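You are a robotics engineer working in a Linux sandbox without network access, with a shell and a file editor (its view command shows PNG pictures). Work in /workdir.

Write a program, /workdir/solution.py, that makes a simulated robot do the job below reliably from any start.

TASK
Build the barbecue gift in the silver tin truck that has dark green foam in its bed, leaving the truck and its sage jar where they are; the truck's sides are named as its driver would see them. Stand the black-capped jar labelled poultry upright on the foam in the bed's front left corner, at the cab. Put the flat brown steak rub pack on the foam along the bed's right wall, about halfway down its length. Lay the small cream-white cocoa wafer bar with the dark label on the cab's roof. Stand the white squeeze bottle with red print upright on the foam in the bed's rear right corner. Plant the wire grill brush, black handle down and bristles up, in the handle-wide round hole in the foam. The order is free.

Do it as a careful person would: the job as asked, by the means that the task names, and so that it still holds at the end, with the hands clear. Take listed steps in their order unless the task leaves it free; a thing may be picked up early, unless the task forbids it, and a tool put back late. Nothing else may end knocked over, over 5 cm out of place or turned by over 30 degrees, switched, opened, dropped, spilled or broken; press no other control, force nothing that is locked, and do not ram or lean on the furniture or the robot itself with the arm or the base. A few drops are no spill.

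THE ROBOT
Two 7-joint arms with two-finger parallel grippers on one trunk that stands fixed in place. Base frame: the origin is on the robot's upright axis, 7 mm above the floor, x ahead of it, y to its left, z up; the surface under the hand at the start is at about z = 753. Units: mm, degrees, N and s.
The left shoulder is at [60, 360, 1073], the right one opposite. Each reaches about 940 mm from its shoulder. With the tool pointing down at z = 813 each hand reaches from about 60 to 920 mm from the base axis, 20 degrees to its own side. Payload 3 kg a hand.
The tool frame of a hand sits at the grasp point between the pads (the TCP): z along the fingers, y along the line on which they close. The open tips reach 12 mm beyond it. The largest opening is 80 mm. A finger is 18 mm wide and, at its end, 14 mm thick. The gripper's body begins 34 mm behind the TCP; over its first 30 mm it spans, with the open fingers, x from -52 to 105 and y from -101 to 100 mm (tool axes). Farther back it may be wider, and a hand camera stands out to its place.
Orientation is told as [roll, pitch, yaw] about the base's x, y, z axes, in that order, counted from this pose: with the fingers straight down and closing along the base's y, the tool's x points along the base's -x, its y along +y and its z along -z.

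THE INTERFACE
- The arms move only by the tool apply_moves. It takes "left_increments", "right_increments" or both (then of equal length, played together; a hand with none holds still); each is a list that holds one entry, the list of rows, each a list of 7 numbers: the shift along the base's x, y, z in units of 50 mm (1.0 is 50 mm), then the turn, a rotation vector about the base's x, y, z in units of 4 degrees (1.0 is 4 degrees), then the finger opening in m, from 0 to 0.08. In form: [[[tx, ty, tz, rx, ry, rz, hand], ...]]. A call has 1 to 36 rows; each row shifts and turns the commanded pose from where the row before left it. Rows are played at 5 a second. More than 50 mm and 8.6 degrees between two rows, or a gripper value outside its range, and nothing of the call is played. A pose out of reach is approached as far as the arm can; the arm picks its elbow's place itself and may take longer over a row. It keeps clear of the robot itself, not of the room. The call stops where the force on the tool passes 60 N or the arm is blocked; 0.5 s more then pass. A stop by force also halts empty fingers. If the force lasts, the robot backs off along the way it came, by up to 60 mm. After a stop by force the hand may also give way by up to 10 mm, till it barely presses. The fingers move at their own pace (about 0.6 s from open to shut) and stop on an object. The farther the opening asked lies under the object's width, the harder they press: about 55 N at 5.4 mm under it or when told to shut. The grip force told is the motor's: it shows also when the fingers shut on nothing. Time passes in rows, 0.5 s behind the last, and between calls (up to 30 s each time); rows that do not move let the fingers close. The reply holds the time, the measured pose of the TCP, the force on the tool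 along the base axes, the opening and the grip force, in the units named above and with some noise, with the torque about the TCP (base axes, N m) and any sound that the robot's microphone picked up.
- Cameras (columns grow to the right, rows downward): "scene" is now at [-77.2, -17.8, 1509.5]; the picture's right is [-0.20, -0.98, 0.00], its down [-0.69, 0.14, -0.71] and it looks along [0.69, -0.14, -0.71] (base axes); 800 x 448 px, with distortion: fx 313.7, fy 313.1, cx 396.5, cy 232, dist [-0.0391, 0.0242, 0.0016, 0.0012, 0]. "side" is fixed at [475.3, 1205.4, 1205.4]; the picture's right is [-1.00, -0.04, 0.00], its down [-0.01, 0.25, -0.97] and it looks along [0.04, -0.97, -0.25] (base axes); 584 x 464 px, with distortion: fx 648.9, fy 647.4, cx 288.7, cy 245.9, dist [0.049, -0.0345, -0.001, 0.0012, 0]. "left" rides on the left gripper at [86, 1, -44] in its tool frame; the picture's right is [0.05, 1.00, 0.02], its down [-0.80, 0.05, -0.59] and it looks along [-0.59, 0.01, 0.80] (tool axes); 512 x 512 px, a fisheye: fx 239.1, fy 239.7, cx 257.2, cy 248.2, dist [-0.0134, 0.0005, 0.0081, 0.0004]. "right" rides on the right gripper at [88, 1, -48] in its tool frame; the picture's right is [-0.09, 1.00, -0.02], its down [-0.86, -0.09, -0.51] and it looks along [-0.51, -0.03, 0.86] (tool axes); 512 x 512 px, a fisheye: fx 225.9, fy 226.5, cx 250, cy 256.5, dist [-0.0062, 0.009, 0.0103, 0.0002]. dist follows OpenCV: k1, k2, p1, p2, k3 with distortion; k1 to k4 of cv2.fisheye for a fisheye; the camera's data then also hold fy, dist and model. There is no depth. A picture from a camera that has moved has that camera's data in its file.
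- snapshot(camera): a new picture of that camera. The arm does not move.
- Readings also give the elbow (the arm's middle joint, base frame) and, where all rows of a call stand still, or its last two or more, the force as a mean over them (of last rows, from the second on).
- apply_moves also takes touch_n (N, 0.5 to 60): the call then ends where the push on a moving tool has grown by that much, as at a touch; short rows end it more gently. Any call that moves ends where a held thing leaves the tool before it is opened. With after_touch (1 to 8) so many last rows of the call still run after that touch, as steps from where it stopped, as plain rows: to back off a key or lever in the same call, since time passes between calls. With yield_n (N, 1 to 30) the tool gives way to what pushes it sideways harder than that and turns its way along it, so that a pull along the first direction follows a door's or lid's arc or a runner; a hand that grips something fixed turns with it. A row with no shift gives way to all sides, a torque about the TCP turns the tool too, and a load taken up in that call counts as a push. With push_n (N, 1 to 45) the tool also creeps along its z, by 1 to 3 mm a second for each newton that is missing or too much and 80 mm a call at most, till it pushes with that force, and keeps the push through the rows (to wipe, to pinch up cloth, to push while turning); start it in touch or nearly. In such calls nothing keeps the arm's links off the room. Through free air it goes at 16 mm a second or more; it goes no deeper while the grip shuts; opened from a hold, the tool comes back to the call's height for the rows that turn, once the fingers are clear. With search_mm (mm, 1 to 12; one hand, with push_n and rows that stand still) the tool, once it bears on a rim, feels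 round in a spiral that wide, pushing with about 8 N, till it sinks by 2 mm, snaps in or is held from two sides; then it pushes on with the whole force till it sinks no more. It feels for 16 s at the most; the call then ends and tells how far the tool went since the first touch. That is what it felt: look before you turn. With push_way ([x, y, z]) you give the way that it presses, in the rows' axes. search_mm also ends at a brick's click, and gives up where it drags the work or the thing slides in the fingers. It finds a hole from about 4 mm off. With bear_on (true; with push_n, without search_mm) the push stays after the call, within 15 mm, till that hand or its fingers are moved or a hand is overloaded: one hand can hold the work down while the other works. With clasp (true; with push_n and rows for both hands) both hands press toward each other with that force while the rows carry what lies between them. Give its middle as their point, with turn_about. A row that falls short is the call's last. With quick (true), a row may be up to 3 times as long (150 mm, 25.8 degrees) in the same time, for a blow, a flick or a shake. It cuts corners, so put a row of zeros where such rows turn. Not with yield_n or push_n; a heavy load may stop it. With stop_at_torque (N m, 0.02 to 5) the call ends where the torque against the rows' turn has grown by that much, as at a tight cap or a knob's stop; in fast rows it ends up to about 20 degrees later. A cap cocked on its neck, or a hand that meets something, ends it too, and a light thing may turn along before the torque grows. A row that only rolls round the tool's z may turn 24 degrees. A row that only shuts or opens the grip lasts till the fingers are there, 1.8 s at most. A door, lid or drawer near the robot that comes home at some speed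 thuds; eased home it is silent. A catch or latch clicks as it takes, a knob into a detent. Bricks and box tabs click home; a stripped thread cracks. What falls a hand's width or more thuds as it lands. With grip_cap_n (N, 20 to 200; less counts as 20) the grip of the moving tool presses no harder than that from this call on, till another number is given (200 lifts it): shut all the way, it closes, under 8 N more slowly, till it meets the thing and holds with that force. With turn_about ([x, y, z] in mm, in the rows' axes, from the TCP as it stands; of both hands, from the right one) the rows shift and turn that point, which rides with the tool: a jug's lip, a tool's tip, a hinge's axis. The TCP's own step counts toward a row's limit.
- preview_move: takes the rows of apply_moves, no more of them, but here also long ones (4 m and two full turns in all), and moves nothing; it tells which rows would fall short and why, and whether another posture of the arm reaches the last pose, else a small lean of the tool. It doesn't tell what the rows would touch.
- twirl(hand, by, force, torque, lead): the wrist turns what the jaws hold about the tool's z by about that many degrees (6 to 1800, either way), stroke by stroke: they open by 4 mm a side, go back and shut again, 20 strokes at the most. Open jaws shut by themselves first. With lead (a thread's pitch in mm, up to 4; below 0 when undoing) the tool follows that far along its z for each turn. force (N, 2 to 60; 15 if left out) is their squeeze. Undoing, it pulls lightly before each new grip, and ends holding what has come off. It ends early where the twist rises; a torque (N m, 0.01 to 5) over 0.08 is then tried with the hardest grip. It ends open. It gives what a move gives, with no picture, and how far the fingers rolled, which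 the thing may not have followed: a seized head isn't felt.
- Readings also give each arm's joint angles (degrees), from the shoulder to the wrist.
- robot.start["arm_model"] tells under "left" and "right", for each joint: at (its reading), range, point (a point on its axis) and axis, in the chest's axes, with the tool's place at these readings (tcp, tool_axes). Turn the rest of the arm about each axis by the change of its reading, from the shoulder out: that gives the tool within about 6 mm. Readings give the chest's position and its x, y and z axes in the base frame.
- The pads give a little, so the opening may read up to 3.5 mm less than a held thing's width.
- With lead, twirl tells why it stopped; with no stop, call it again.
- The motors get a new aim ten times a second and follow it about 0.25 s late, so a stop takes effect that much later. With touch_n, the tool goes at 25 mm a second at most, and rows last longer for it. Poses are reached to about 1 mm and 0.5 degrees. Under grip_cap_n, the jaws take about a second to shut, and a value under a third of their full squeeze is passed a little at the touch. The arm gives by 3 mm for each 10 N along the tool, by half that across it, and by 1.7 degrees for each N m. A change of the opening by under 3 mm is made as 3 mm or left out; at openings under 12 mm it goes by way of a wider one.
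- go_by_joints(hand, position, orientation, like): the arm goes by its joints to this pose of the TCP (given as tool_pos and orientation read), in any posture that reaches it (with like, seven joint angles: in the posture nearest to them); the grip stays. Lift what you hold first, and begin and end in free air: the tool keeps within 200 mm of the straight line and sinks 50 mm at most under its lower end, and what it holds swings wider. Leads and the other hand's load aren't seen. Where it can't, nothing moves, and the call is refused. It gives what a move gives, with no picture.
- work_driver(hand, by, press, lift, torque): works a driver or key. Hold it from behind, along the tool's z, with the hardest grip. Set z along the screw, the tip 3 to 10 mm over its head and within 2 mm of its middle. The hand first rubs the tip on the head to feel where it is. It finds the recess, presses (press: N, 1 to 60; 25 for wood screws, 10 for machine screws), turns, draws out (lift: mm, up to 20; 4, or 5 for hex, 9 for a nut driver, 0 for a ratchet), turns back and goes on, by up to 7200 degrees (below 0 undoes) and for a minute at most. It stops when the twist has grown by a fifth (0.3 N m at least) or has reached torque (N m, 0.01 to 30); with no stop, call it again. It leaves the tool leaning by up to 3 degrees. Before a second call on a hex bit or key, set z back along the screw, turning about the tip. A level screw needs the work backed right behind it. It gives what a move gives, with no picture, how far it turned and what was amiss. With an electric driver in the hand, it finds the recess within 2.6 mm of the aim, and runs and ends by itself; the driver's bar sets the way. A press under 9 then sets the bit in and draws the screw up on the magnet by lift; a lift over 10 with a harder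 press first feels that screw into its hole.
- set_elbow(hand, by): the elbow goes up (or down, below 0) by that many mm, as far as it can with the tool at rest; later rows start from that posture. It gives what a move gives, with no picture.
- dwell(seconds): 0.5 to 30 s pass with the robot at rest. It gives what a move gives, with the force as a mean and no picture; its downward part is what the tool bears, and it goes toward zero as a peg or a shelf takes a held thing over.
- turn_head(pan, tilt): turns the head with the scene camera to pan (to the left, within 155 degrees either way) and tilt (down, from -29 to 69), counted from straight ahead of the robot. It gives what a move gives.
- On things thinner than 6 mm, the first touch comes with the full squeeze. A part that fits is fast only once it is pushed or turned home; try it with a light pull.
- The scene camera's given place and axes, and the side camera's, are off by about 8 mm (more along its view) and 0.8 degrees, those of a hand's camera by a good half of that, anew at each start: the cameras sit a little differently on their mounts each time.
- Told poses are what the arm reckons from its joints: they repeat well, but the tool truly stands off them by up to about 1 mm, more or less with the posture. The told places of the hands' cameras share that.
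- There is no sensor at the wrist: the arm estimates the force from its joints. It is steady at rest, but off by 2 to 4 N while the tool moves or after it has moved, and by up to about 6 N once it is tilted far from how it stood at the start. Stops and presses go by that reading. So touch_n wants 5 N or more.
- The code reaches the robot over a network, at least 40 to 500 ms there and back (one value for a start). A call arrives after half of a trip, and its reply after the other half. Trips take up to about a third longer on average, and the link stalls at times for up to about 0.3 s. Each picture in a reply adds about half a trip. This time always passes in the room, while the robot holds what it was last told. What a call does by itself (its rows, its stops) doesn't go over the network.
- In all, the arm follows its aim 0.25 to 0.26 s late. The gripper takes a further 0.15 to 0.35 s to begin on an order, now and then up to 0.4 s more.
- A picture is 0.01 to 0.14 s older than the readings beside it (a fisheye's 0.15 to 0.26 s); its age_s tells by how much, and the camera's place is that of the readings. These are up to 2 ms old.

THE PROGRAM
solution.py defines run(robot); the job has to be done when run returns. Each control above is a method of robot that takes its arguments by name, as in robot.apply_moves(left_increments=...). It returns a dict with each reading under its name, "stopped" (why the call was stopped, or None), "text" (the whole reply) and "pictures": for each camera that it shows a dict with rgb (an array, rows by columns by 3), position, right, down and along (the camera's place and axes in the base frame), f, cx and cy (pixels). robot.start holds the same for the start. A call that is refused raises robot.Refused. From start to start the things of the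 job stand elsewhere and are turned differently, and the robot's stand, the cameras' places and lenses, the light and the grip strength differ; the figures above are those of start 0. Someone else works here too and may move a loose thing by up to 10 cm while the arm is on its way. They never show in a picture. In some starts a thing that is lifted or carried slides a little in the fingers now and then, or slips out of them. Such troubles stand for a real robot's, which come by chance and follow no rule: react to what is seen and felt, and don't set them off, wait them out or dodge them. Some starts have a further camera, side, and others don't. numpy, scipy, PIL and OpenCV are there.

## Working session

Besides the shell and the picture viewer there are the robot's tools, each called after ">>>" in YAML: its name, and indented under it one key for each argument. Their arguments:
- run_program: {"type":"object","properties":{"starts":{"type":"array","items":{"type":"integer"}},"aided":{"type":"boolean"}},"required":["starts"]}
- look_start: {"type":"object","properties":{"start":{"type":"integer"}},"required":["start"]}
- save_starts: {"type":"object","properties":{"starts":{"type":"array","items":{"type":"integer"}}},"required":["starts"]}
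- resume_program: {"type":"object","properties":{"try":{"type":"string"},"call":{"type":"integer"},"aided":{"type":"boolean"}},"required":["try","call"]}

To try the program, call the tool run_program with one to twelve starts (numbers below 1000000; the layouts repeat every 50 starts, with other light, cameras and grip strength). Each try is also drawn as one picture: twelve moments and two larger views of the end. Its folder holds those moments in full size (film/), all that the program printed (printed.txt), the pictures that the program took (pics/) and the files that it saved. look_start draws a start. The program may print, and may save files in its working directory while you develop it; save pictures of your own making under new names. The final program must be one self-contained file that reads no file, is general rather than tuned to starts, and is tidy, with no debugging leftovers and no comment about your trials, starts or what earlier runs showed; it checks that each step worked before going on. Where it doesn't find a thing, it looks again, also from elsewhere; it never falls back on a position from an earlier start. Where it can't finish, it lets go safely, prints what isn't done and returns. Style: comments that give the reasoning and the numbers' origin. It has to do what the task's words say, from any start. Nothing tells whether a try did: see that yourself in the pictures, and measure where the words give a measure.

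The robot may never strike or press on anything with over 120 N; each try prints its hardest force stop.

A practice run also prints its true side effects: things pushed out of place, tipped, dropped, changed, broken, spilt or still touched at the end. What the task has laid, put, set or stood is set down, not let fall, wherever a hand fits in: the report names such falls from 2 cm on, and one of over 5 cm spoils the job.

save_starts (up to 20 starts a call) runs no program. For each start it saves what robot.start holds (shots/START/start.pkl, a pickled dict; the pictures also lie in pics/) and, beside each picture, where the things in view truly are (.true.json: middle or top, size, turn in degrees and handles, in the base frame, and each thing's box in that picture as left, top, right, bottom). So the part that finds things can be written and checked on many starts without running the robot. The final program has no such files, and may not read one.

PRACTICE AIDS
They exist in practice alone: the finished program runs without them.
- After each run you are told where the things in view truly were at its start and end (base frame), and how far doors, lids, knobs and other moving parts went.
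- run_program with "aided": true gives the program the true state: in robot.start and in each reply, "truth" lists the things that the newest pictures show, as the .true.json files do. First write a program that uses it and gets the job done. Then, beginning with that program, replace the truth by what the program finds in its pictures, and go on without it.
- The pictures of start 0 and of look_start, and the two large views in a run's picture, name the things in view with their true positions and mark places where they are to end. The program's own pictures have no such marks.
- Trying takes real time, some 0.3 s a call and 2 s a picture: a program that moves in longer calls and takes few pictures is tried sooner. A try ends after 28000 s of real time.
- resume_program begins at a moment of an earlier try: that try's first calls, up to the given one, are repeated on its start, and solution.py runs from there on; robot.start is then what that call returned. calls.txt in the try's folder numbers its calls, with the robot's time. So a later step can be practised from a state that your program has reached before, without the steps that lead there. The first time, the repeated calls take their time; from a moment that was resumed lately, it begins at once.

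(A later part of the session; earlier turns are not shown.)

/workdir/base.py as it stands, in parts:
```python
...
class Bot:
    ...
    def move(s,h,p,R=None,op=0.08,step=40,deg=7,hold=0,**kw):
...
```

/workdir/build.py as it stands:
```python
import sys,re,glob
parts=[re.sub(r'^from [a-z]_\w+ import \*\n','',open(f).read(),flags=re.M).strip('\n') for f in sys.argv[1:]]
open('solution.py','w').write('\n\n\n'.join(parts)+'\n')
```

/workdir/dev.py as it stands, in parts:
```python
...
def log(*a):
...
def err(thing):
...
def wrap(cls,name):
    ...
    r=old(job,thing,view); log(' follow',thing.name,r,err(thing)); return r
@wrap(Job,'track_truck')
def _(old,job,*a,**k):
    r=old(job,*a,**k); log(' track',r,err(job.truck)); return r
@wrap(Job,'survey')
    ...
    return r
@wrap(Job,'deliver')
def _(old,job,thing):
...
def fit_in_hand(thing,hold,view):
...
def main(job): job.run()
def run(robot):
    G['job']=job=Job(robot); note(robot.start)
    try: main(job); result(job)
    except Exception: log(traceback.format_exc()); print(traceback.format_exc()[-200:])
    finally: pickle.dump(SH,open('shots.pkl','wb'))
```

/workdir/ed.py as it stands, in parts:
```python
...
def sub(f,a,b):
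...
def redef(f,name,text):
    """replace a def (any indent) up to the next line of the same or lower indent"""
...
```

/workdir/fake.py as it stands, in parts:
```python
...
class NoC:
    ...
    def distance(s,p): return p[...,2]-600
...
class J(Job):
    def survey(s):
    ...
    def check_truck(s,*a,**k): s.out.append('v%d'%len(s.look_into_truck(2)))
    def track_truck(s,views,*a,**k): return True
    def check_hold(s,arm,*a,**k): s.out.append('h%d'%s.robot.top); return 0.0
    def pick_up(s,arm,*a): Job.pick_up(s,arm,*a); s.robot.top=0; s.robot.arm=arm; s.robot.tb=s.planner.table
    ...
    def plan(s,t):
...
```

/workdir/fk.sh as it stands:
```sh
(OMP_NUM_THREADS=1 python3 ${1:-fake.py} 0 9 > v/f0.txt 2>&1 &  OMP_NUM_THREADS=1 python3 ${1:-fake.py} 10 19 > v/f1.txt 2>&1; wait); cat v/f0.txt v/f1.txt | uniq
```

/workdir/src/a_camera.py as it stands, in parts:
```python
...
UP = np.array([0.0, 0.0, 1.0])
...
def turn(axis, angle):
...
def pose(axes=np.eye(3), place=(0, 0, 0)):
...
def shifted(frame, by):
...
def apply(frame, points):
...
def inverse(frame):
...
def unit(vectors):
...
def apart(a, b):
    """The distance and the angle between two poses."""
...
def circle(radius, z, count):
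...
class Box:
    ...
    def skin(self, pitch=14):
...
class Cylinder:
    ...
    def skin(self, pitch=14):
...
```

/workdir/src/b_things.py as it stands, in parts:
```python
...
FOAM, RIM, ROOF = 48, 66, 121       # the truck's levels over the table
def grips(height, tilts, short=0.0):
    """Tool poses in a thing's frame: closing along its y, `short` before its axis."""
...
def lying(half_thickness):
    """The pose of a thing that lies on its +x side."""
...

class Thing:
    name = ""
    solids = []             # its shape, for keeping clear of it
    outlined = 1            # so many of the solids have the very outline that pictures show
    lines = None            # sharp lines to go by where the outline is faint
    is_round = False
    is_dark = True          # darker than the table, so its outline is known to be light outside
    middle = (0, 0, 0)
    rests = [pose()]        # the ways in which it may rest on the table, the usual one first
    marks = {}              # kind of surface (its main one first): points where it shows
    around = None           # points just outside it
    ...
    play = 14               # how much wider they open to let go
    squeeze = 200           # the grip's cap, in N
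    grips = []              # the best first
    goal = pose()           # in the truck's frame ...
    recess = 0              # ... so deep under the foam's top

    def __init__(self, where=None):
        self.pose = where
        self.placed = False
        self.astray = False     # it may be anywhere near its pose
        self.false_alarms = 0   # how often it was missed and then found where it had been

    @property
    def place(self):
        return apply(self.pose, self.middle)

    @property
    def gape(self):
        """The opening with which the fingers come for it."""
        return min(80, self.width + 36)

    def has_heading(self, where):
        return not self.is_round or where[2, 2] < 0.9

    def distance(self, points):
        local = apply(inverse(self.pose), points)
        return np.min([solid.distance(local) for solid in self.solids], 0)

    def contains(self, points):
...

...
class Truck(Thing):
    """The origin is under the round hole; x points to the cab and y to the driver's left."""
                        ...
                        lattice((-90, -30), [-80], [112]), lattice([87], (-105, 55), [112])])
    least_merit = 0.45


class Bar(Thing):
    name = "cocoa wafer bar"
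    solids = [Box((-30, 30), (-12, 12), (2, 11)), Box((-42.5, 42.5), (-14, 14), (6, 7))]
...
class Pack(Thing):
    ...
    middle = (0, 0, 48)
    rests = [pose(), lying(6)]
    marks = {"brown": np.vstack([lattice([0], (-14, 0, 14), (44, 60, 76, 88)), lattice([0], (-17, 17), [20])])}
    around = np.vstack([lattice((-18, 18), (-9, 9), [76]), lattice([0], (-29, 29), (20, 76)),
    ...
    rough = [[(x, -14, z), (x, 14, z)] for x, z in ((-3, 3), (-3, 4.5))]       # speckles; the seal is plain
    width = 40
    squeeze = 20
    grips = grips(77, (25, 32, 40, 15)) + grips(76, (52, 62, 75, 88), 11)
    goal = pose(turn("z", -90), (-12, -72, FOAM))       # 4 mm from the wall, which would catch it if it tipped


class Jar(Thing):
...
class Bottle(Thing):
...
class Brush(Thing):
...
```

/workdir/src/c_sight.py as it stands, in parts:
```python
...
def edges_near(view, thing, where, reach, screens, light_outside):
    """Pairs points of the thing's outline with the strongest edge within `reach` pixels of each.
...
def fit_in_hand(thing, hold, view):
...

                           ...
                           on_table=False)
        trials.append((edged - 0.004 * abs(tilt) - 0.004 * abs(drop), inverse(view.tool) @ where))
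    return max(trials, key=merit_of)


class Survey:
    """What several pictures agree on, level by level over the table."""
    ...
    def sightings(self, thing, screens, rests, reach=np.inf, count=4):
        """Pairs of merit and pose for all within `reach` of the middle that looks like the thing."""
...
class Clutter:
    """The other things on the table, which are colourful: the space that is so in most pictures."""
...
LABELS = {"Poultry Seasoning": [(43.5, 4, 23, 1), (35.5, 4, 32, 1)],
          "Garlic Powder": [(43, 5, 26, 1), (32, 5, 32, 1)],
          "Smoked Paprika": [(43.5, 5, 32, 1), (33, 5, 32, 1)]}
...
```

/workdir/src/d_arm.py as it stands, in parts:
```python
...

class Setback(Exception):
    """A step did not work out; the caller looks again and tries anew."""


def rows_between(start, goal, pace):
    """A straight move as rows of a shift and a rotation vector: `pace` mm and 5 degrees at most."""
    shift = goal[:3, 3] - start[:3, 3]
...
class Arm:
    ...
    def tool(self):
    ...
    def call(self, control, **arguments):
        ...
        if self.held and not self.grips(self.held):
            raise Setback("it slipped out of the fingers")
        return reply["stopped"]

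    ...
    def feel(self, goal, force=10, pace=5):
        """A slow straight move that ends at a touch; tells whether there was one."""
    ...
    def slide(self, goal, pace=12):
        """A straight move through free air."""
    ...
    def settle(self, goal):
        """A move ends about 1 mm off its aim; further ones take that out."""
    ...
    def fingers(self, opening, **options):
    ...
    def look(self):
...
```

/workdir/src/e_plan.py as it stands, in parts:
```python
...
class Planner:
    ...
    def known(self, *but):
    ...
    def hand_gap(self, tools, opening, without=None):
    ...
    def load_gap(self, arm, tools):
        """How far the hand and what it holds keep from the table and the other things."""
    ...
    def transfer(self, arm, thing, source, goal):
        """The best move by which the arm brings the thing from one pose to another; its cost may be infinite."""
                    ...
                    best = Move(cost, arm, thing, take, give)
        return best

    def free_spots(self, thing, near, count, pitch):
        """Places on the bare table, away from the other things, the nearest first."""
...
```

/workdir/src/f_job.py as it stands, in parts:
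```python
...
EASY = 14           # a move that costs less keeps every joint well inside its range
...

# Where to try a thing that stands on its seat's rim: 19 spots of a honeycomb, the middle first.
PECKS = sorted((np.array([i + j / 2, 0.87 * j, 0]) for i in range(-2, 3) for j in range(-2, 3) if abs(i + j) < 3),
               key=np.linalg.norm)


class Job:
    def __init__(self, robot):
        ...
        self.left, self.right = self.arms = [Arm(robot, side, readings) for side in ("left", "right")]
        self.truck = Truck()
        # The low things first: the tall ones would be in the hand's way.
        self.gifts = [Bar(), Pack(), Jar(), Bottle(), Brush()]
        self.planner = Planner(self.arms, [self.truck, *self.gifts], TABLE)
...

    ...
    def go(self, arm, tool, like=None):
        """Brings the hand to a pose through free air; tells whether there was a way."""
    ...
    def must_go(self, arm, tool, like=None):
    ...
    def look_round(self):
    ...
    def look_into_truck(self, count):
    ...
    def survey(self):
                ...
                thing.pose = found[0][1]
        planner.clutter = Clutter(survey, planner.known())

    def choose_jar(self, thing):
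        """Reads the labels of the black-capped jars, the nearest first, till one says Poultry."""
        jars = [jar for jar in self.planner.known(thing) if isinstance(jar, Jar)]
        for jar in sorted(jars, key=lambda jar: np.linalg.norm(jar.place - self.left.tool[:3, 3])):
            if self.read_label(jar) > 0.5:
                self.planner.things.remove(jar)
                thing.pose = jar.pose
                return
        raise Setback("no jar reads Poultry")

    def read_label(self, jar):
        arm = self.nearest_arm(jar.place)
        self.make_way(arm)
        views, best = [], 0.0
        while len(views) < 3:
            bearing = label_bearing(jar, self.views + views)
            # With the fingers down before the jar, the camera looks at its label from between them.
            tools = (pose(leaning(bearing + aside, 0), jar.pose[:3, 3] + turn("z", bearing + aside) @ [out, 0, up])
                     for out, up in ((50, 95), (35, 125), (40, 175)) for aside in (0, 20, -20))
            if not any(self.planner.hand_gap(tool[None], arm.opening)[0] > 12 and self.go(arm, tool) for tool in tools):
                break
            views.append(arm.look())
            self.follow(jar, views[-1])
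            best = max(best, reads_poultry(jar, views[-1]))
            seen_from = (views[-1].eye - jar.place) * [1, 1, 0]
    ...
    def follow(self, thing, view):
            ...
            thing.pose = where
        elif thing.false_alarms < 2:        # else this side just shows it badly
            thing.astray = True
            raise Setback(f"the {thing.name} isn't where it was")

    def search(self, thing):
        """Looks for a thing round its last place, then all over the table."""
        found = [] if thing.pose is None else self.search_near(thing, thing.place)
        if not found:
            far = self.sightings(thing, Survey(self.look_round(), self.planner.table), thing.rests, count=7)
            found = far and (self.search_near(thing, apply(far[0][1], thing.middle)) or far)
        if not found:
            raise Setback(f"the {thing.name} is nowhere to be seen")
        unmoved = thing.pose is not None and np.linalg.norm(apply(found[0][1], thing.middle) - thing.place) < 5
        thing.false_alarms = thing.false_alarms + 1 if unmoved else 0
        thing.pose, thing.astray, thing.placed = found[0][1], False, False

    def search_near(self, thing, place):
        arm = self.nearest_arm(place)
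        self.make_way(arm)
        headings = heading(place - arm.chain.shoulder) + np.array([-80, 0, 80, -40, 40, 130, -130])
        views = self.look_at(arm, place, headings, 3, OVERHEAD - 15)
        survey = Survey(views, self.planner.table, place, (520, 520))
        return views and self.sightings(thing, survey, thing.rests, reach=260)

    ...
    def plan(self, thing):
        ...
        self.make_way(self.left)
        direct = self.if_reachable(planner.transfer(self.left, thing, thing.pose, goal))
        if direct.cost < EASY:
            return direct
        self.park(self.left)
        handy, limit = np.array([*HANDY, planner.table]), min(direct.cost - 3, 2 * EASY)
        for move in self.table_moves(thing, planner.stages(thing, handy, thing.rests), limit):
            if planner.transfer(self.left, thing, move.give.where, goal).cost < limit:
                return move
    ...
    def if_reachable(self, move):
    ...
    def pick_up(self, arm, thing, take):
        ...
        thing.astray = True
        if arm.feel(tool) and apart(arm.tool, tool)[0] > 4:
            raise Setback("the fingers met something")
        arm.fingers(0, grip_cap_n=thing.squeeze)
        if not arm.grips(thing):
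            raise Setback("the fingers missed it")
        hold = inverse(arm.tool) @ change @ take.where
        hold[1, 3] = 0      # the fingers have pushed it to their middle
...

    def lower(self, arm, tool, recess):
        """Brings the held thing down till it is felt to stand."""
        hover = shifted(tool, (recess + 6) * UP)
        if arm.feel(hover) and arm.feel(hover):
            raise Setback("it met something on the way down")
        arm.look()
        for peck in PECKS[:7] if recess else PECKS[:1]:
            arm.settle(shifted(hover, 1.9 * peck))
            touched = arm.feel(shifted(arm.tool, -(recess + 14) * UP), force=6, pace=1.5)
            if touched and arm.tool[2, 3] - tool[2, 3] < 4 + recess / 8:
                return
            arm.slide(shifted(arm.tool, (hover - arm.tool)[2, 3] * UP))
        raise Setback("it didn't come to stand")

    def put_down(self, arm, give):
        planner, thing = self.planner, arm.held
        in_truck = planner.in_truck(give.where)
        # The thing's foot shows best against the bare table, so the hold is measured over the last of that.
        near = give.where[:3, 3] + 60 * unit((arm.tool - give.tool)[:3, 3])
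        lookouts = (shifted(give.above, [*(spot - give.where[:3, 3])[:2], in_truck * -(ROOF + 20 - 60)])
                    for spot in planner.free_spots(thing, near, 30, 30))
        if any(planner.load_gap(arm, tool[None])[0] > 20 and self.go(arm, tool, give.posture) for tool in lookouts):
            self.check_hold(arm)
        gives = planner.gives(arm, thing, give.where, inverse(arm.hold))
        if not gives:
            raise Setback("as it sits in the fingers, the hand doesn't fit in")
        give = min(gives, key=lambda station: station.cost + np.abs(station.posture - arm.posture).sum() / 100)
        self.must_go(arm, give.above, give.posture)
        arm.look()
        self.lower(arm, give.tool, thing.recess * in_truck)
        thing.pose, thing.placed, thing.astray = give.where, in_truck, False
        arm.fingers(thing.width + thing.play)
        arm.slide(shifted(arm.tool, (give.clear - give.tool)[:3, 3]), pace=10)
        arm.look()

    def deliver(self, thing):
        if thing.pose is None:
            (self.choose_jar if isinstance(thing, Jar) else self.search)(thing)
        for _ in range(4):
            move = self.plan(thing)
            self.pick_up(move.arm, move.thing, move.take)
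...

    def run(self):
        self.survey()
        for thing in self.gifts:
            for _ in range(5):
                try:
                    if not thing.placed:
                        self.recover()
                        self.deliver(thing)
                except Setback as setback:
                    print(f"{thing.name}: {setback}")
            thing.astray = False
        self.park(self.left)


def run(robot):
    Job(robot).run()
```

```bash
cd /workdir && cat > e3.py <<'EOF'
from ed import *
sub(F,'''# Where to try a thing that stands on its seat's rim: 19 spots of a honeycomb, the middle first.
PECKS = sorted((np.array([i + j / 2, 0.87 * j, 0]) for i in range(-2, 3) for j in range(-2, 3) if abs(i + j) < 3),
               key=np.linalg.norm)
''','''SLIDE = 16          # a thing can have slid down by nearly a finger's width and still be held
# Where to try the brush, whose rounded end finds the hole from some 3 mm off.
PECKS = np.vstack([np.zeros(3), circle(4, 0, 6)[::-1]])
TRIES = 7           # for each thing
''')
redef(F,'choose_jar','''
    def choose_jar(self, thing):
        """Reads the labels of the black-capped jars, the nearest first, till one says Poultry."""
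        jars = [jar for jar in self.planner.known(thing) if isinstance(jar, Jar)]
        candidates = []
        for jar in sorted(jars, key=lambda jar: np.linalg.norm(jar.place - self.left.chain.shoulder)):
            reading = self.read_label(jar)
            if reading > 0.03:
                break
            if reading > -0.08:
                candidates.append(jar)
        else:
            if len(jars) < len(LABELS):     # one of them has been overlooked
                overlooked = Jar()
                self.search(overlooked)
                self.planner.things.append(overlooked)
                return self.choose_jar(thing)
            if len(candidates) != 1:
                raise Setback("no jar reads Poultry")
            jar = candidates[0]             # its label can't be seen, but the others' say something else
        self.planner.things.remove(jar)
        thing.pose = jar.pose
''')
sub(F,"best = max(best, reads_poultry(jar, views[-1]))","reading = reads_poultry(jar, views[-1])")
sub(F,"views, best = [], 0.0","views, reading = [], 0.0")
sub(F,'''                break
        return best
''','''                break
        return reading
''')
redef(F,'search','''
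    def search(self, thing):
        """Looks for a thing round its last place, then all over the table."""
        found = [] if thing.pose is None else self.search_near(thing, thing.place)
        if not found:
            far = self.sightings(thing, Survey(self.look_round(), self.planner.table), thing.rests, count=7)
            found = far and (self.search_near(thing, apply(far[0][1], thing.middle)) or far)
        if not found:
            raise Setback(f"the {thing.name} is nowhere to be seen")
        unmoved = thing.pose is not None and np.linalg.norm(apply(found[0][1], thing.middle) - thing.place) < 5
        thing.false_alarms = thing.false_alarms + 1 if unmoved else 0
        self.relocate(thing, found[0][1])

    def relocate(self, thing, where):
        for gift in self.gifts:
            if gift.placed and thing is self.truck:
                gift.pose = where @ inverse(thing.pose) @ gift.pose
        thing.pose, thing.astray, thing.placed = where, False, False
''')
redef(F,'track_truck','''
    def truck_in(self, views):
        """The truck's pose by pictures that show enough of it: 100 pixels of its lines."""
        truck, screens = self.truck, self.planner.known(self.truck)
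        if sum(edges_near(view, truck, truck.pose, 2, screens, False)[4].sum() for view in views) < 100:
            return truck.pose
        where, edged = fit(truck, truck.pose, views, (8, 8, 0, 0, 0, 3), screens, reaches=(9, 7, 5, 3, 2, 2))
        if edged < 0.62:        # chance puts an edge under half of them
            truck.doubt()
            return truck.pose
        return where

    def inspect(self):
        """Takes the truck's pose anew, since it rolls at a light touch, and checks what has been put in it."""
        views = self.look_into_truck(2)
        self.relocate(self.truck, self.truck_in(views))
        for thing in self.gifts:
            if thing.placed and not thing.confirmed:
                screens = self.planner.known(thing)
                # Half of a thing's outline stands out from the truck; where it is missing, a third seems to.
                thing.confirmed = fit(thing, thing.pose, views, (4, 4, 0, 2, 2, 5), screens, on_table=False)[1] > 0.44
                fallen_out = not thing.confirmed and self.search_near(thing, thing.place)
                if fallen_out and self.truck.distance(apply(fallen_out[0][1], thing.middle)) > 5:
                    self.relocate(thing, fallen_out[0][1])
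        self.truck.touched = False
''')
sub(F,'''        elif thing.false_alarms < 2:        # else this side just shows it badly
            thing.astray = True
            raise Setback(f"the {thing.name} isn't where it was")
''','''        else:
            thing.doubt()
''')
sub(D,'''class Setback(Exception):
    """A step did not work out; the caller looks again and tries anew."""


''','')
sub(B,'''class Thing:
''','''class Setback(Exception):
    """A step did not work out; the caller looks again and tries anew."""


class Thing:
''')
sub(B,'''        self.placed = False
''','''        self.placed = False     # it has been put in the truck ...
        self.confirmed = False  # ... and seen there afterwards
''')
sub(B,'''    def has_heading(self, where):''','''    def doubt(self):
        """A picture doesn't show it at its pose. After two false alarms, that side just shows it badly."""
        if self.false_alarms < 2:
            self.astray = True
            raise Setback(f"the {self.name} isn't where it was")

    def has_heading(self, where):''')
sub(B,'''    least_merit = 0.45


class Bar''','''    least_merit = 0.45
    touched = False         # since its pose was last taken


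class Bar''')
sub(F,'''        direct = self.if_reachable(planner.transfer(self.left, thing, thing.pose, goal))
        if direct.cost < EASY:
            return direct
''','''        direct = self.if_reachable(planner.transfer(self.left, thing, thing.pose, goal))
        if abs(thing.pose[2, 2] - thing.rests[0][2, 2]) > 0.5 and abs(thing.pose[2, 2] - goal[2, 2]) > 0.5:
            # What has fallen over may come up askew, so it is stood on the table first, where it rights itself.
            direct = direct._replace(cost=np.inf)
        if direct.cost < EASY:
            return direct
''')
sub(F,'''        if arm.feel(tool) and apart(arm.tool, tool)[0] > 4:
            raise Setback("the fingers met something")
        arm.fingers(0, grip_cap_n=thing.squeeze)
        if not arm.grips(thing):
            raise Setback("the fingers missed it")
''','''        if not arm.feel(tool) or apart(arm.tool, tool)[0] < 4:
            arm.fingers(0, grip_cap_n=thing.squeeze)
        if not arm.grips(thing):
            arm.fingers(thing.gape)
            arm.slide(change @ take.clear)
            raise Setback("the fingers missed it")
''')
redef(F,'check_hold','''
    def straighten(self, arm, give):
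        """Measures how the brush has turned in the fingers while it was level, and allows for that.

        Its black handle shows best against the bare table, so this is done over the last of that.
        """
        planner, thing = self.planner, arm.held
        near = give.where[:3, 3] + 60 * unit((arm.tool - give.tool)[:3, 3])
        lookouts = (shifted(give.tool, spot + 60 * UP - give.where[:3, 3])
                    for spot in planner.free_spots(thing, near, 40, 30))
        if any(planner.load_gap(arm, tool[None])[0] > 20 and self.go(arm, tool, give.posture) for tool in lookouts):
            edged, hold = fit_in_hand(thing, arm.hold, self.look_past_load(arm))
            if edged > 0.5:
                arm.hold = hold
        gives = planner.gives(arm, thing, give.where, inverse(arm.hold))
        if not gives:
            raise Setback("as it sits in the fingers, the hand doesn't fit in")
        return min(gives, key=lambda station: station.cost + np.abs(station.posture - arm.posture).sum() / 100)

    def look_past_load(self, arm):
        """A picture from the loaded hand, by which it makes sure that no one has moved the truck."""
        view = arm.look()
        arm.held.pose = arm.tool @ arm.hold
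        if apart(self.truck_in([view]), self.truck.pose)[0] > 4:
            self.truck.doubt()
        return view
''')
redef(F,'lower','''
    def lower(self, arm, tool, recess):
        """Brings the held thing down till it is felt to stand; tells whether it does."""
        hover = shifted(tool, (recess + SLIDE) * UP)
        if arm.feel(hover) and arm.feel(hover):     # one touch may be the force's drift
            return False
        for peck in PECKS if recess > SLIDE else PECKS[:1]:
            arm.settle(shifted(hover, peck))
            bottom = shifted(arm.tool, -(recess + SLIDE + 9) * UP)
            if arm.feel(bottom, force=6, pace=1.5) and arm.tool[2, 3] - tool[2, 3] < SLIDE + recess / 6:
                return True
            arm.slide(shifted(arm.tool, (hover - arm.tool)[2, 3] * UP))
        return False
''')
redef(F,'put_down','''
    def put_down(self, arm, give):
        thing, in_truck = arm.held, self.planner.in_truck(give.where)
        if in_truck and isinstance(thing, Brush):
            give = self.straighten(arm, give)
        self.must_go(arm, give.above, give.posture)
        if in_truck:
            self.look_past_load(arm)
            self.truck.touched = True
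        if not self.lower(arm, give.tool, thing.recess * in_truck):
            arm.slide(give.above)
            raise Setback("it didn't come to stand")
        thing.pose, thing.placed, thing.astray = give.where, in_truck, False
        arm.fingers(thing.width + thing.play)
        arm.slide(shifted(arm.tool, (give.clear - give.tool)[:3, 3]), pace=10)

    def carry_out(self, move):
        arm = move.arm
        self.pick_up(arm, move.thing, move.take)
        try:
            self.put_down(arm, move.give)
        except Setback:
            if arm.held and arm.grips(arm.held):        # back it goes, so that the hand is free to look
                self.put_down(arm, move.take)
            raise
''')
redef(F,'deliver','''
    def advance(self, thing):
        """Makes one move that brings the thing into the truck or nearer to that."""
        if self.planner.clutter is None:
            self.survey()
        for other in self.planner.things:
            if other.astray:
                self.search(other)
        if thing.pose is None:
            (self.choose_jar if isinstance(thing, Jar) else self.search)(thing)
        self.carry_out(self.plan(thing))
''')
redef(F,'recover','''
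    def let_go(self, arm):
        """Empties a hand after a setback, and draws it back from where the thing has come down."""
        thing, arm.held, table = arm.held, None, self.planner.table
        arm.call("dwell", seconds=1)
        if arm.opening > 2.5:       # the fingers still have some part of it
            arm.feel(shifted(arm.tool, (table + 15 - arm.tool[2, 3]) * UP), force=8, pace=3)
        thing.pose = arm.tool @ arm.hold
        thing.pose[2, 3] -= apply(thing.pose, thing.skin())[:, 2].min() - table
        arm.fingers(thing.gape)
        ways = np.array([shifted(arm.tool, 60 * unit(k * UP - arm.tool[:3, 2])) for k in (0, 0.5)] + [arm.tool])
        arm.feel(ways[self.planner.hand_gap(ways, arm.opening).argmax()])

    def attempt(self, step, *arguments):
        try:
            step(*arguments)
        except (Setback, self.robot.Refused) as setback:
            print(f"Setback: {setback}")
            for arm in self.arms:
                if arm.held:
                    self.attempt(self.let_go, arm)
''')
s=open(F).read(); i=s.index('    def run(self):'); j=s.index('def run(robot)')
open(F,'w').write(s[:i]+'''    def run(self):
        for thing in self.gifts:
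            for _ in range(TRIES):
                if not thing.placed:
                    self.attempt(self.advance, thing)
                for _ in range(3):
                    if self.truck.astray:
                        self.attempt(self.search, self.truck)
                    if self.truck.touched:
                        self.attempt(self.inspect)
            thing.astray = False        # one that is lost doesn't hold up the others
        for arm in self.arms:
            self.attempt(self.park, arm)
        for thing in self.gifts:
            if not thing.placed:
                print(f"Not done: the {thing.name} is not in the truck.")
            elif not thing.confirmed:
                print(f"Not certain: the {thing.name} was put in its place, but the pictures don't show it there.")


'''+s[j:])
sub(C,'''        trials.append((edged - 0.004 * abs(tilt) - 0.004 * abs(drop), inverse(view.tool) @ where))
    return max(trials, key=merit_of)''','''        trials.append((edged - 0.004 * abs(tilt) - 0.004 * abs(drop), inverse(view.tool) @ where))
    edged, found = max(trials, key=merit_of)
    # The camera looks along it, and so can't tell how far it has slid lengthwise; the touch will.
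    return edged, found @ pose(place=(inverse(found) - inverse(hold))[2, 3] * UP)''')
sub(D,'raise Setback("it slipped out of the fingers")','raise Setback(f"the {self.held.name} slipped out of the fingers")')
sub('dev.py','''@wrap(Job,'track_truck')
def _(old,job,*a,**k):
    r=old(job,*a,**k); log(' track',r,err(job.truck)); return r''','''@wrap(Job,'inspect')
def _(old,job):
    old(job); log(' INSPECT',err(job.truck),[int(t.confirmed) for t in job.gifts if t.placed])
_fit=fit
def fit(thing,*a,**k):
    r=_fit(thing,*a,**k)
    if sys._getframe(1).f_code.co_name in('inspect','truck_in'): log('  FIT',thing.name,len(a[1]),'%.2f'%r[1],np.round(apart(r[0],a[0]),1))
    return r
_rp=reads_poultry
def reads_poultry(*a):
    r=_rp(*a); log(' LABEL %.2f'%r,a[0].place.round()); return r''')
sub('dev.py',"@wrap(Job,'deliver')","@wrap(Job,'advance')")
EOF
python3 e3.py && cat fake.py
```

```text
# offline kinematic stand-in: true poses, no pictures. usage: fake.py first last
from data import *
import json,f_job
class Fake:
    class Refused(Exception): pass
    def __init__(s,k):
        s.start=pickle.load(open(f'shots/{k}/start.pkl','rb')); s.r=dict(s.start); s.ch={h:Chain(s.start,h) for h in('left','right')}; s.n=0; s.w=0
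    def put(s,h,q):
        T=s.ch[h].forward(q[None])[0][0]; s.n+=1
        if getattr(s,'arm',0) and s.arm.held: s.top=max(s.top,apply(T@s.arm.hold,s.arm.held.skin())[:,2].min()-s.tb)
        s.r.update({h+'_joint angles':q,h+'_tool_pos':T[:3,3],h+'_orientation':Rotation.from_matrix(T[:3,:3]@TOOL_DOWN).as_euler('xyz',degrees=True),'stopped':None}); return s.r
    def go_by_joints(s,hand,position,orientation,like): return s.put(hand,np.array(like))
    def dwell(s,seconds): return s.r
    def snapshot(s,camera): return s.start
    def apply_moves(s,**k):
        h='left' if 'left_increments' in k else 'right'; q=np.array(s.r[h+'_joint angles'],float); T=s.ch[h].forward(q[None])[0][0]
        for row in k[h+'_increments'][0]:
            T=pose(Rotation.from_rotvec(np.array(row[3:6])*4,degrees=True).as_matrix()@T[:3,:3],T[:3,3]+np.array(row[:3])*50)
        s.r[h+'_opening']=row[6]*1000 or s.w; s.r[h+'_grasp_force']=20*(row[6]==0)
        return s.put(h,s.ch[h].solve(T,q[None],margin=0)[0][0])
def truth(k):
    T={}
    for f in glob.glob(f'shots/{k}/**/*.true.json',recursive=True):
        j=json.load(open(f)); T.update({t['name']:t for t in (j if isinstance(j,list) else j['things'])})
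    return T
class NoC:
    def __init__(s,z): s.ground=lattice(np.arange(330,720,8),np.arange(-300,400,8),[z]); s.elbow_room=np.full(len(s.ground),99)
    def distance(s,p): return p[...,2]-600
    def room_at(s,p): return p[...,0]-200
class J(Job):
    def survey(s):
        s.look_round(); T=s.T; P=true_poses(list(T.values())); s.truck.pose=P['truck']; s.out=[len(s.look_into_truck(3))]
        for t in s.planner.things: t.pose=P[t.name]
        s.planner.things+=[Jar(pose(place=np.array(T[n]['centre'])-[0,0,47])) for n in('garlic jar','paprika jar') if n in T]
        s.planner.table=P['truck'][2,3]; s.planner.clutter=NoC(s.planner.table); s.tweak()
    def tweak(s): pass
    def follow(s,t,*a,**k): s.robot.w=t.width; return True
    def check_truck(s,*a,**k): s.out.append('v%d'%len(s.look_into_truck(2)))
    def track_truck(s,views,*a,**k): return True
    def check_hold(s,arm,*a,**k): s.out.append('h%d'%s.robot.top); return 0.0
    def pick_up(s,arm,*a): Job.pick_up(s,arm,*a); s.robot.top=0; s.robot.arm=arm; s.robot.tb=s.planner.table
    def lower(s,arm,tool,*a,**k): arm.slide(tool); return True
    def search(s,t): pass
    def plan(s,t):
        r=Job.plan(s,t); s.out.append('%s:%s%s %.1f/%.1f'%(r.thing.name.split()[-1],r.arm.side[0],'' if s.planner.in_truck(r.give.where) else '*',r.take.cost,r.give.cost)); return r
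if __name__=='__main__':
    for k in range(int(sys.argv[1]),int(sys.argv[2])+1):
        t0=time.time(); j=J(Fake(k)); j.T=truth(k)
        try: j.run()
        except (Setback,RuntimeError) as e: print('FAIL',e)
        print(k,*j.out,j.robot.n,'%.0fs'%(time.time()-t0),flush=True)
```

```bash
cd /workdir && cat > e4.py <<'EOF'
from ed import *
sub(B,'''    rests = [pose(), lying(6)]
''','''    ON_EDGE = pose(turn("xz", (90, 90)), (-44, 0, 20))      # on a long edge, its length along x
    rests = [pose(), lying(6), ON_EDGE]
''')
sub(B,'''    width = 40
    squeeze = 20
    grips = grips(77, (25, 32, 40, 15)) + grips(76, (52, 62, 75, 88), 11)
    goal = pose(turn("z", -90), (-12, -72, FOAM))       # 4 mm from the wall, which would catch it if it tipped
''','''    squeeze = 20
    SPOT = (-12, -72, FOAM)     # 4 mm from the wall, which would catch it if it tipped

    @property
    def is_on_edge(self):
        """Then it is taken by its faces, and goes along the wall as it is."""
        return abs(self.pose[2, 1]) > 0.7

    @property
    def width(self):
        return 12 if self.is_on_edge else 40

    @property
    def grips(self):
        if self.is_on_edge:
            return [inverse(self.ON_EDGE) @ pose(turn("z", yaw)) @ grip
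                    for grip in grips(35, (10, 25)) for yaw in (0, 180)]
        return grips(77, (25, 32, 40, 15)) + grips(76, (52, 62, 75, 88), 11)

    @property
    def goal(self):
        if self.is_on_edge:
            return shifted(self.ON_EDGE, (0, *self.SPOT[1:]))       # so its end leaves room for the bottle
        return pose(turn("z", -90), self.SPOT)
''')
sub('fake.py','''    def check_truck(s,*a,**k): s.out.append('v%d'%len(s.look_into_truck(2)))
    def track_truck(s,views,*a,**k): return True
    def check_hold(s,arm,*a,**k): s.out.append('h%d'%s.robot.top); return 0.0
''','''    def inspect(s,*a,**k):
        s.out.append('v%d'%len(s.look_into_truck(2))); s.truck.touched=False
        for t in s.gifts: t.confirmed=True
    def look_past_load(s,arm,*a,**k): s.out.append('h%d'%s.robot.top)
''')
sub('fake.py',"class J(Job):","f_job.fit_in_hand=lambda t,h,v:(1,h)\nclass J(Job):")
EOF
python3 e4.py && sh fk.sh | cut -c1-200 && python3 build.py src/[a-f]_*.py dev_truth.py dev.py
```

```text
0 3 bar:l 0.1/2.9 h176 v2 pack:l 0.0/2.0 h140 v2 jar:l 0.0/0.5 h141 v2 bottle:l 0.0/0.5 h142 v2 brush:l 0.0/0.2 h59 h140 v2 147 10s
1 3 bar:l 0.0/2.2 h176 v2 pack:l 0.0/0.0 h150 v2 jar:l 0.0/0.0 h141 v2 bottle:l 0.0/0.1 h142 v2 brush:l 0.0/0.2 h129 h140 v2 144 9s
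2 3 bar:l 0.0/2.6 h177 v2 pack:l 0.0/0.0 h140 v2 jar:l 0.0/0.7 h141 v2 bottle:l 0.0/0.1 h142 v2 brush:l 0.0/0.2 h59 h140 v2 144 7s
3 3 bar:l 0.7/2.4 h190 v2 pack:l 0.0/0.1 h177 v2 jar:l 0.0/0.0 h141 v2 bottle:l 0.0/0.1 h142 v2 brush:l 0.1/0.2 h59 h140 v2 145 8s
4 3 bar:l 0.2/2.2 h176 v2 pack:r* 0.6/0.0 pack:l 0.3/0.0 h140 v2 jar:l 0.0/0.0 h141 v2 bottle:l 0.0/0.1 h142 v2 brush:l 0.1/0.2 h174 h174 v2 164 10s
5 3 bar:l 0.0/2.3 h176 v2 pack:l 0.8/0.1 h141 v2 jar:l 0.0/0.5 h142 v2 bottle:l 0.0/0.1 h143 v2 brush:l 0.0/0.2 h59 h140 v2 141 8s
6 3 bar:l 0.1/2.7 h152 v2 pack:l 0.0/0.4 h140 v2 jar:l 0.0/0.3 h142 v2 bottle:l 0.0/0.3 h142 v2 brush:l 0.0/0.2 h59 h140 v2 150 9s
7 3 bar:l 0.0/2.2 h177 v2 pack:l 0.0/0.0 h145 v2 jar:l 0.0/0.1 h141 v2 bottle:l 0.0/0.1 h142 v2 brush:l 0.0/0.2 h59 h140 v2 141 6s
8 3 bar:l 0.0/2.3 h176 v2 pack:l 0.0/0.0 h140 v2 jar:l 0.0/0.0 h142 v2 bottle:l 0.0/0.1 h143 v2 brush:l 0.1/0.2 h59 h140 v2 142 6s
9 3 bar:l 0.2/2.6 h176 v2 pack:l 0.0/0.1 h183 v2 jar:l 0.0/0.6 h142 v2 bottle:l 0.0/0.1 h142 v2 brush:l 0.1/0.2 h59 h140 v2 156 9s
10 3 bar:l 0.0/2.4 h176 v2 pack:l 2.7/0.0 h253 v2 jar:l 0.0/0.0 h141 v2 bottle:l 0.0/0.0 h142 v2 brush:l 0.1/0.2 h59 h140 v2 155 6s
11 3 bar:l 0.0/2.6 h176 v2 pack:l 0.8/1.2 h242 v2 jar:l 0.0/0.8 h141 v2 bottle:l 0.0/0.1 h143 v2 brush:l 0.1/0.2 h59 h140 v2 154 10s
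12 3 bar:l 1.5/2.4 h156 v2 pack:l 0.0/0.1 h167 v2 jar:l 0.0/0.0 h141 v2 bottle:l 0.0/0.1 h143 v2 brush:l 0.1/0.2 h59 h140 v2 157 7s
13 3 bar:l 0.0/2.4 h177 v2 pack:l 0.0/0.0 h175 v2 jar:l 0.0/0.1 h142 v2 bottle:l 0.0/0.1 h143 v2 brush:l 0.0/0.2 h59 h140 v2 147 7s
14 3 bar:l 0.2/2.6 h177 v2 pack:l 0.0/0.0 h140 v2 jar:l 0.0/0.7 h142 v2 bottle:l 0.0/0.1 h142 v2 brush:l 0.0/0.2 h59 h140 v2 143 7s
15 3 bar:l 0.0/2.3 h177 v2 pack:l 0.0/0.6 h140 v2 jar:l 0.0/0.5 h142 v2 bottle:l 0.0/0.1 h142 v2 brush:l 0.2/0.2 h174 h174 v2 152 11s
16 3 bar:l 0.6/2.6 h177 v2 pack:l 0.0/0.0 h140 v2 jar:l 0.0/0.0 h141 v2 bottle:l 0.0/0.1 h142 v2 brush:l 0.0/0.2 h59 h140 v2 141 7s
17 3 bar:l 0.0/2.4 h176 v2 pack:l 0.0/0.0 h140 v2 jar:l 0.0/0.0 h142 v2 bottle:l 0.0/0.1 h142 v2 brush:l 0.1/0.2 h59 h140 v2 144 7s
18 3 jar:r* 0.0/0.0 bar:l 0.0/2.2 h176 v2 pack:l 1.2/0.3 h498 v2 jar:l 0.0/0.6 h141 v2 bottle:l 0.1/0.1 h142 v2 brush:l 0.0/0.2 h129 h140 v2 170 16s
19 3 bar:l 0.3/2.6 h176 v2 pack:l 2.4/0.0 h140 v2 jar:l 0.0/0.0 h141 v2 bottle:l 0.0/0.1 h142 v2 brush:l 0.2/0.2 h130 h140 v2 148 8s
```

```bash
cd /workdir && python3 - <<'EOF'
from ed import *
sub(F,'''        planner.clutter = Clutter(survey, planner.known())
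''','''        planner.clutter = Clutter(survey, planner.known())
        self.choose_jar(self.jar)
''')
sub(F,'''        self.truck = Truck()
''','''        self.truck, self.jar = Truck(), Jar()
''')
sub(F,"[Bar(), Pack(), Jar(), Bottle(), Brush()]","[Bar(), Pack(), self.jar, Bottle(), Brush()]")
EOF
python3 build.py src/[a-f]_*.py dev_truth.py dev.py
```

```text
(no output)
```

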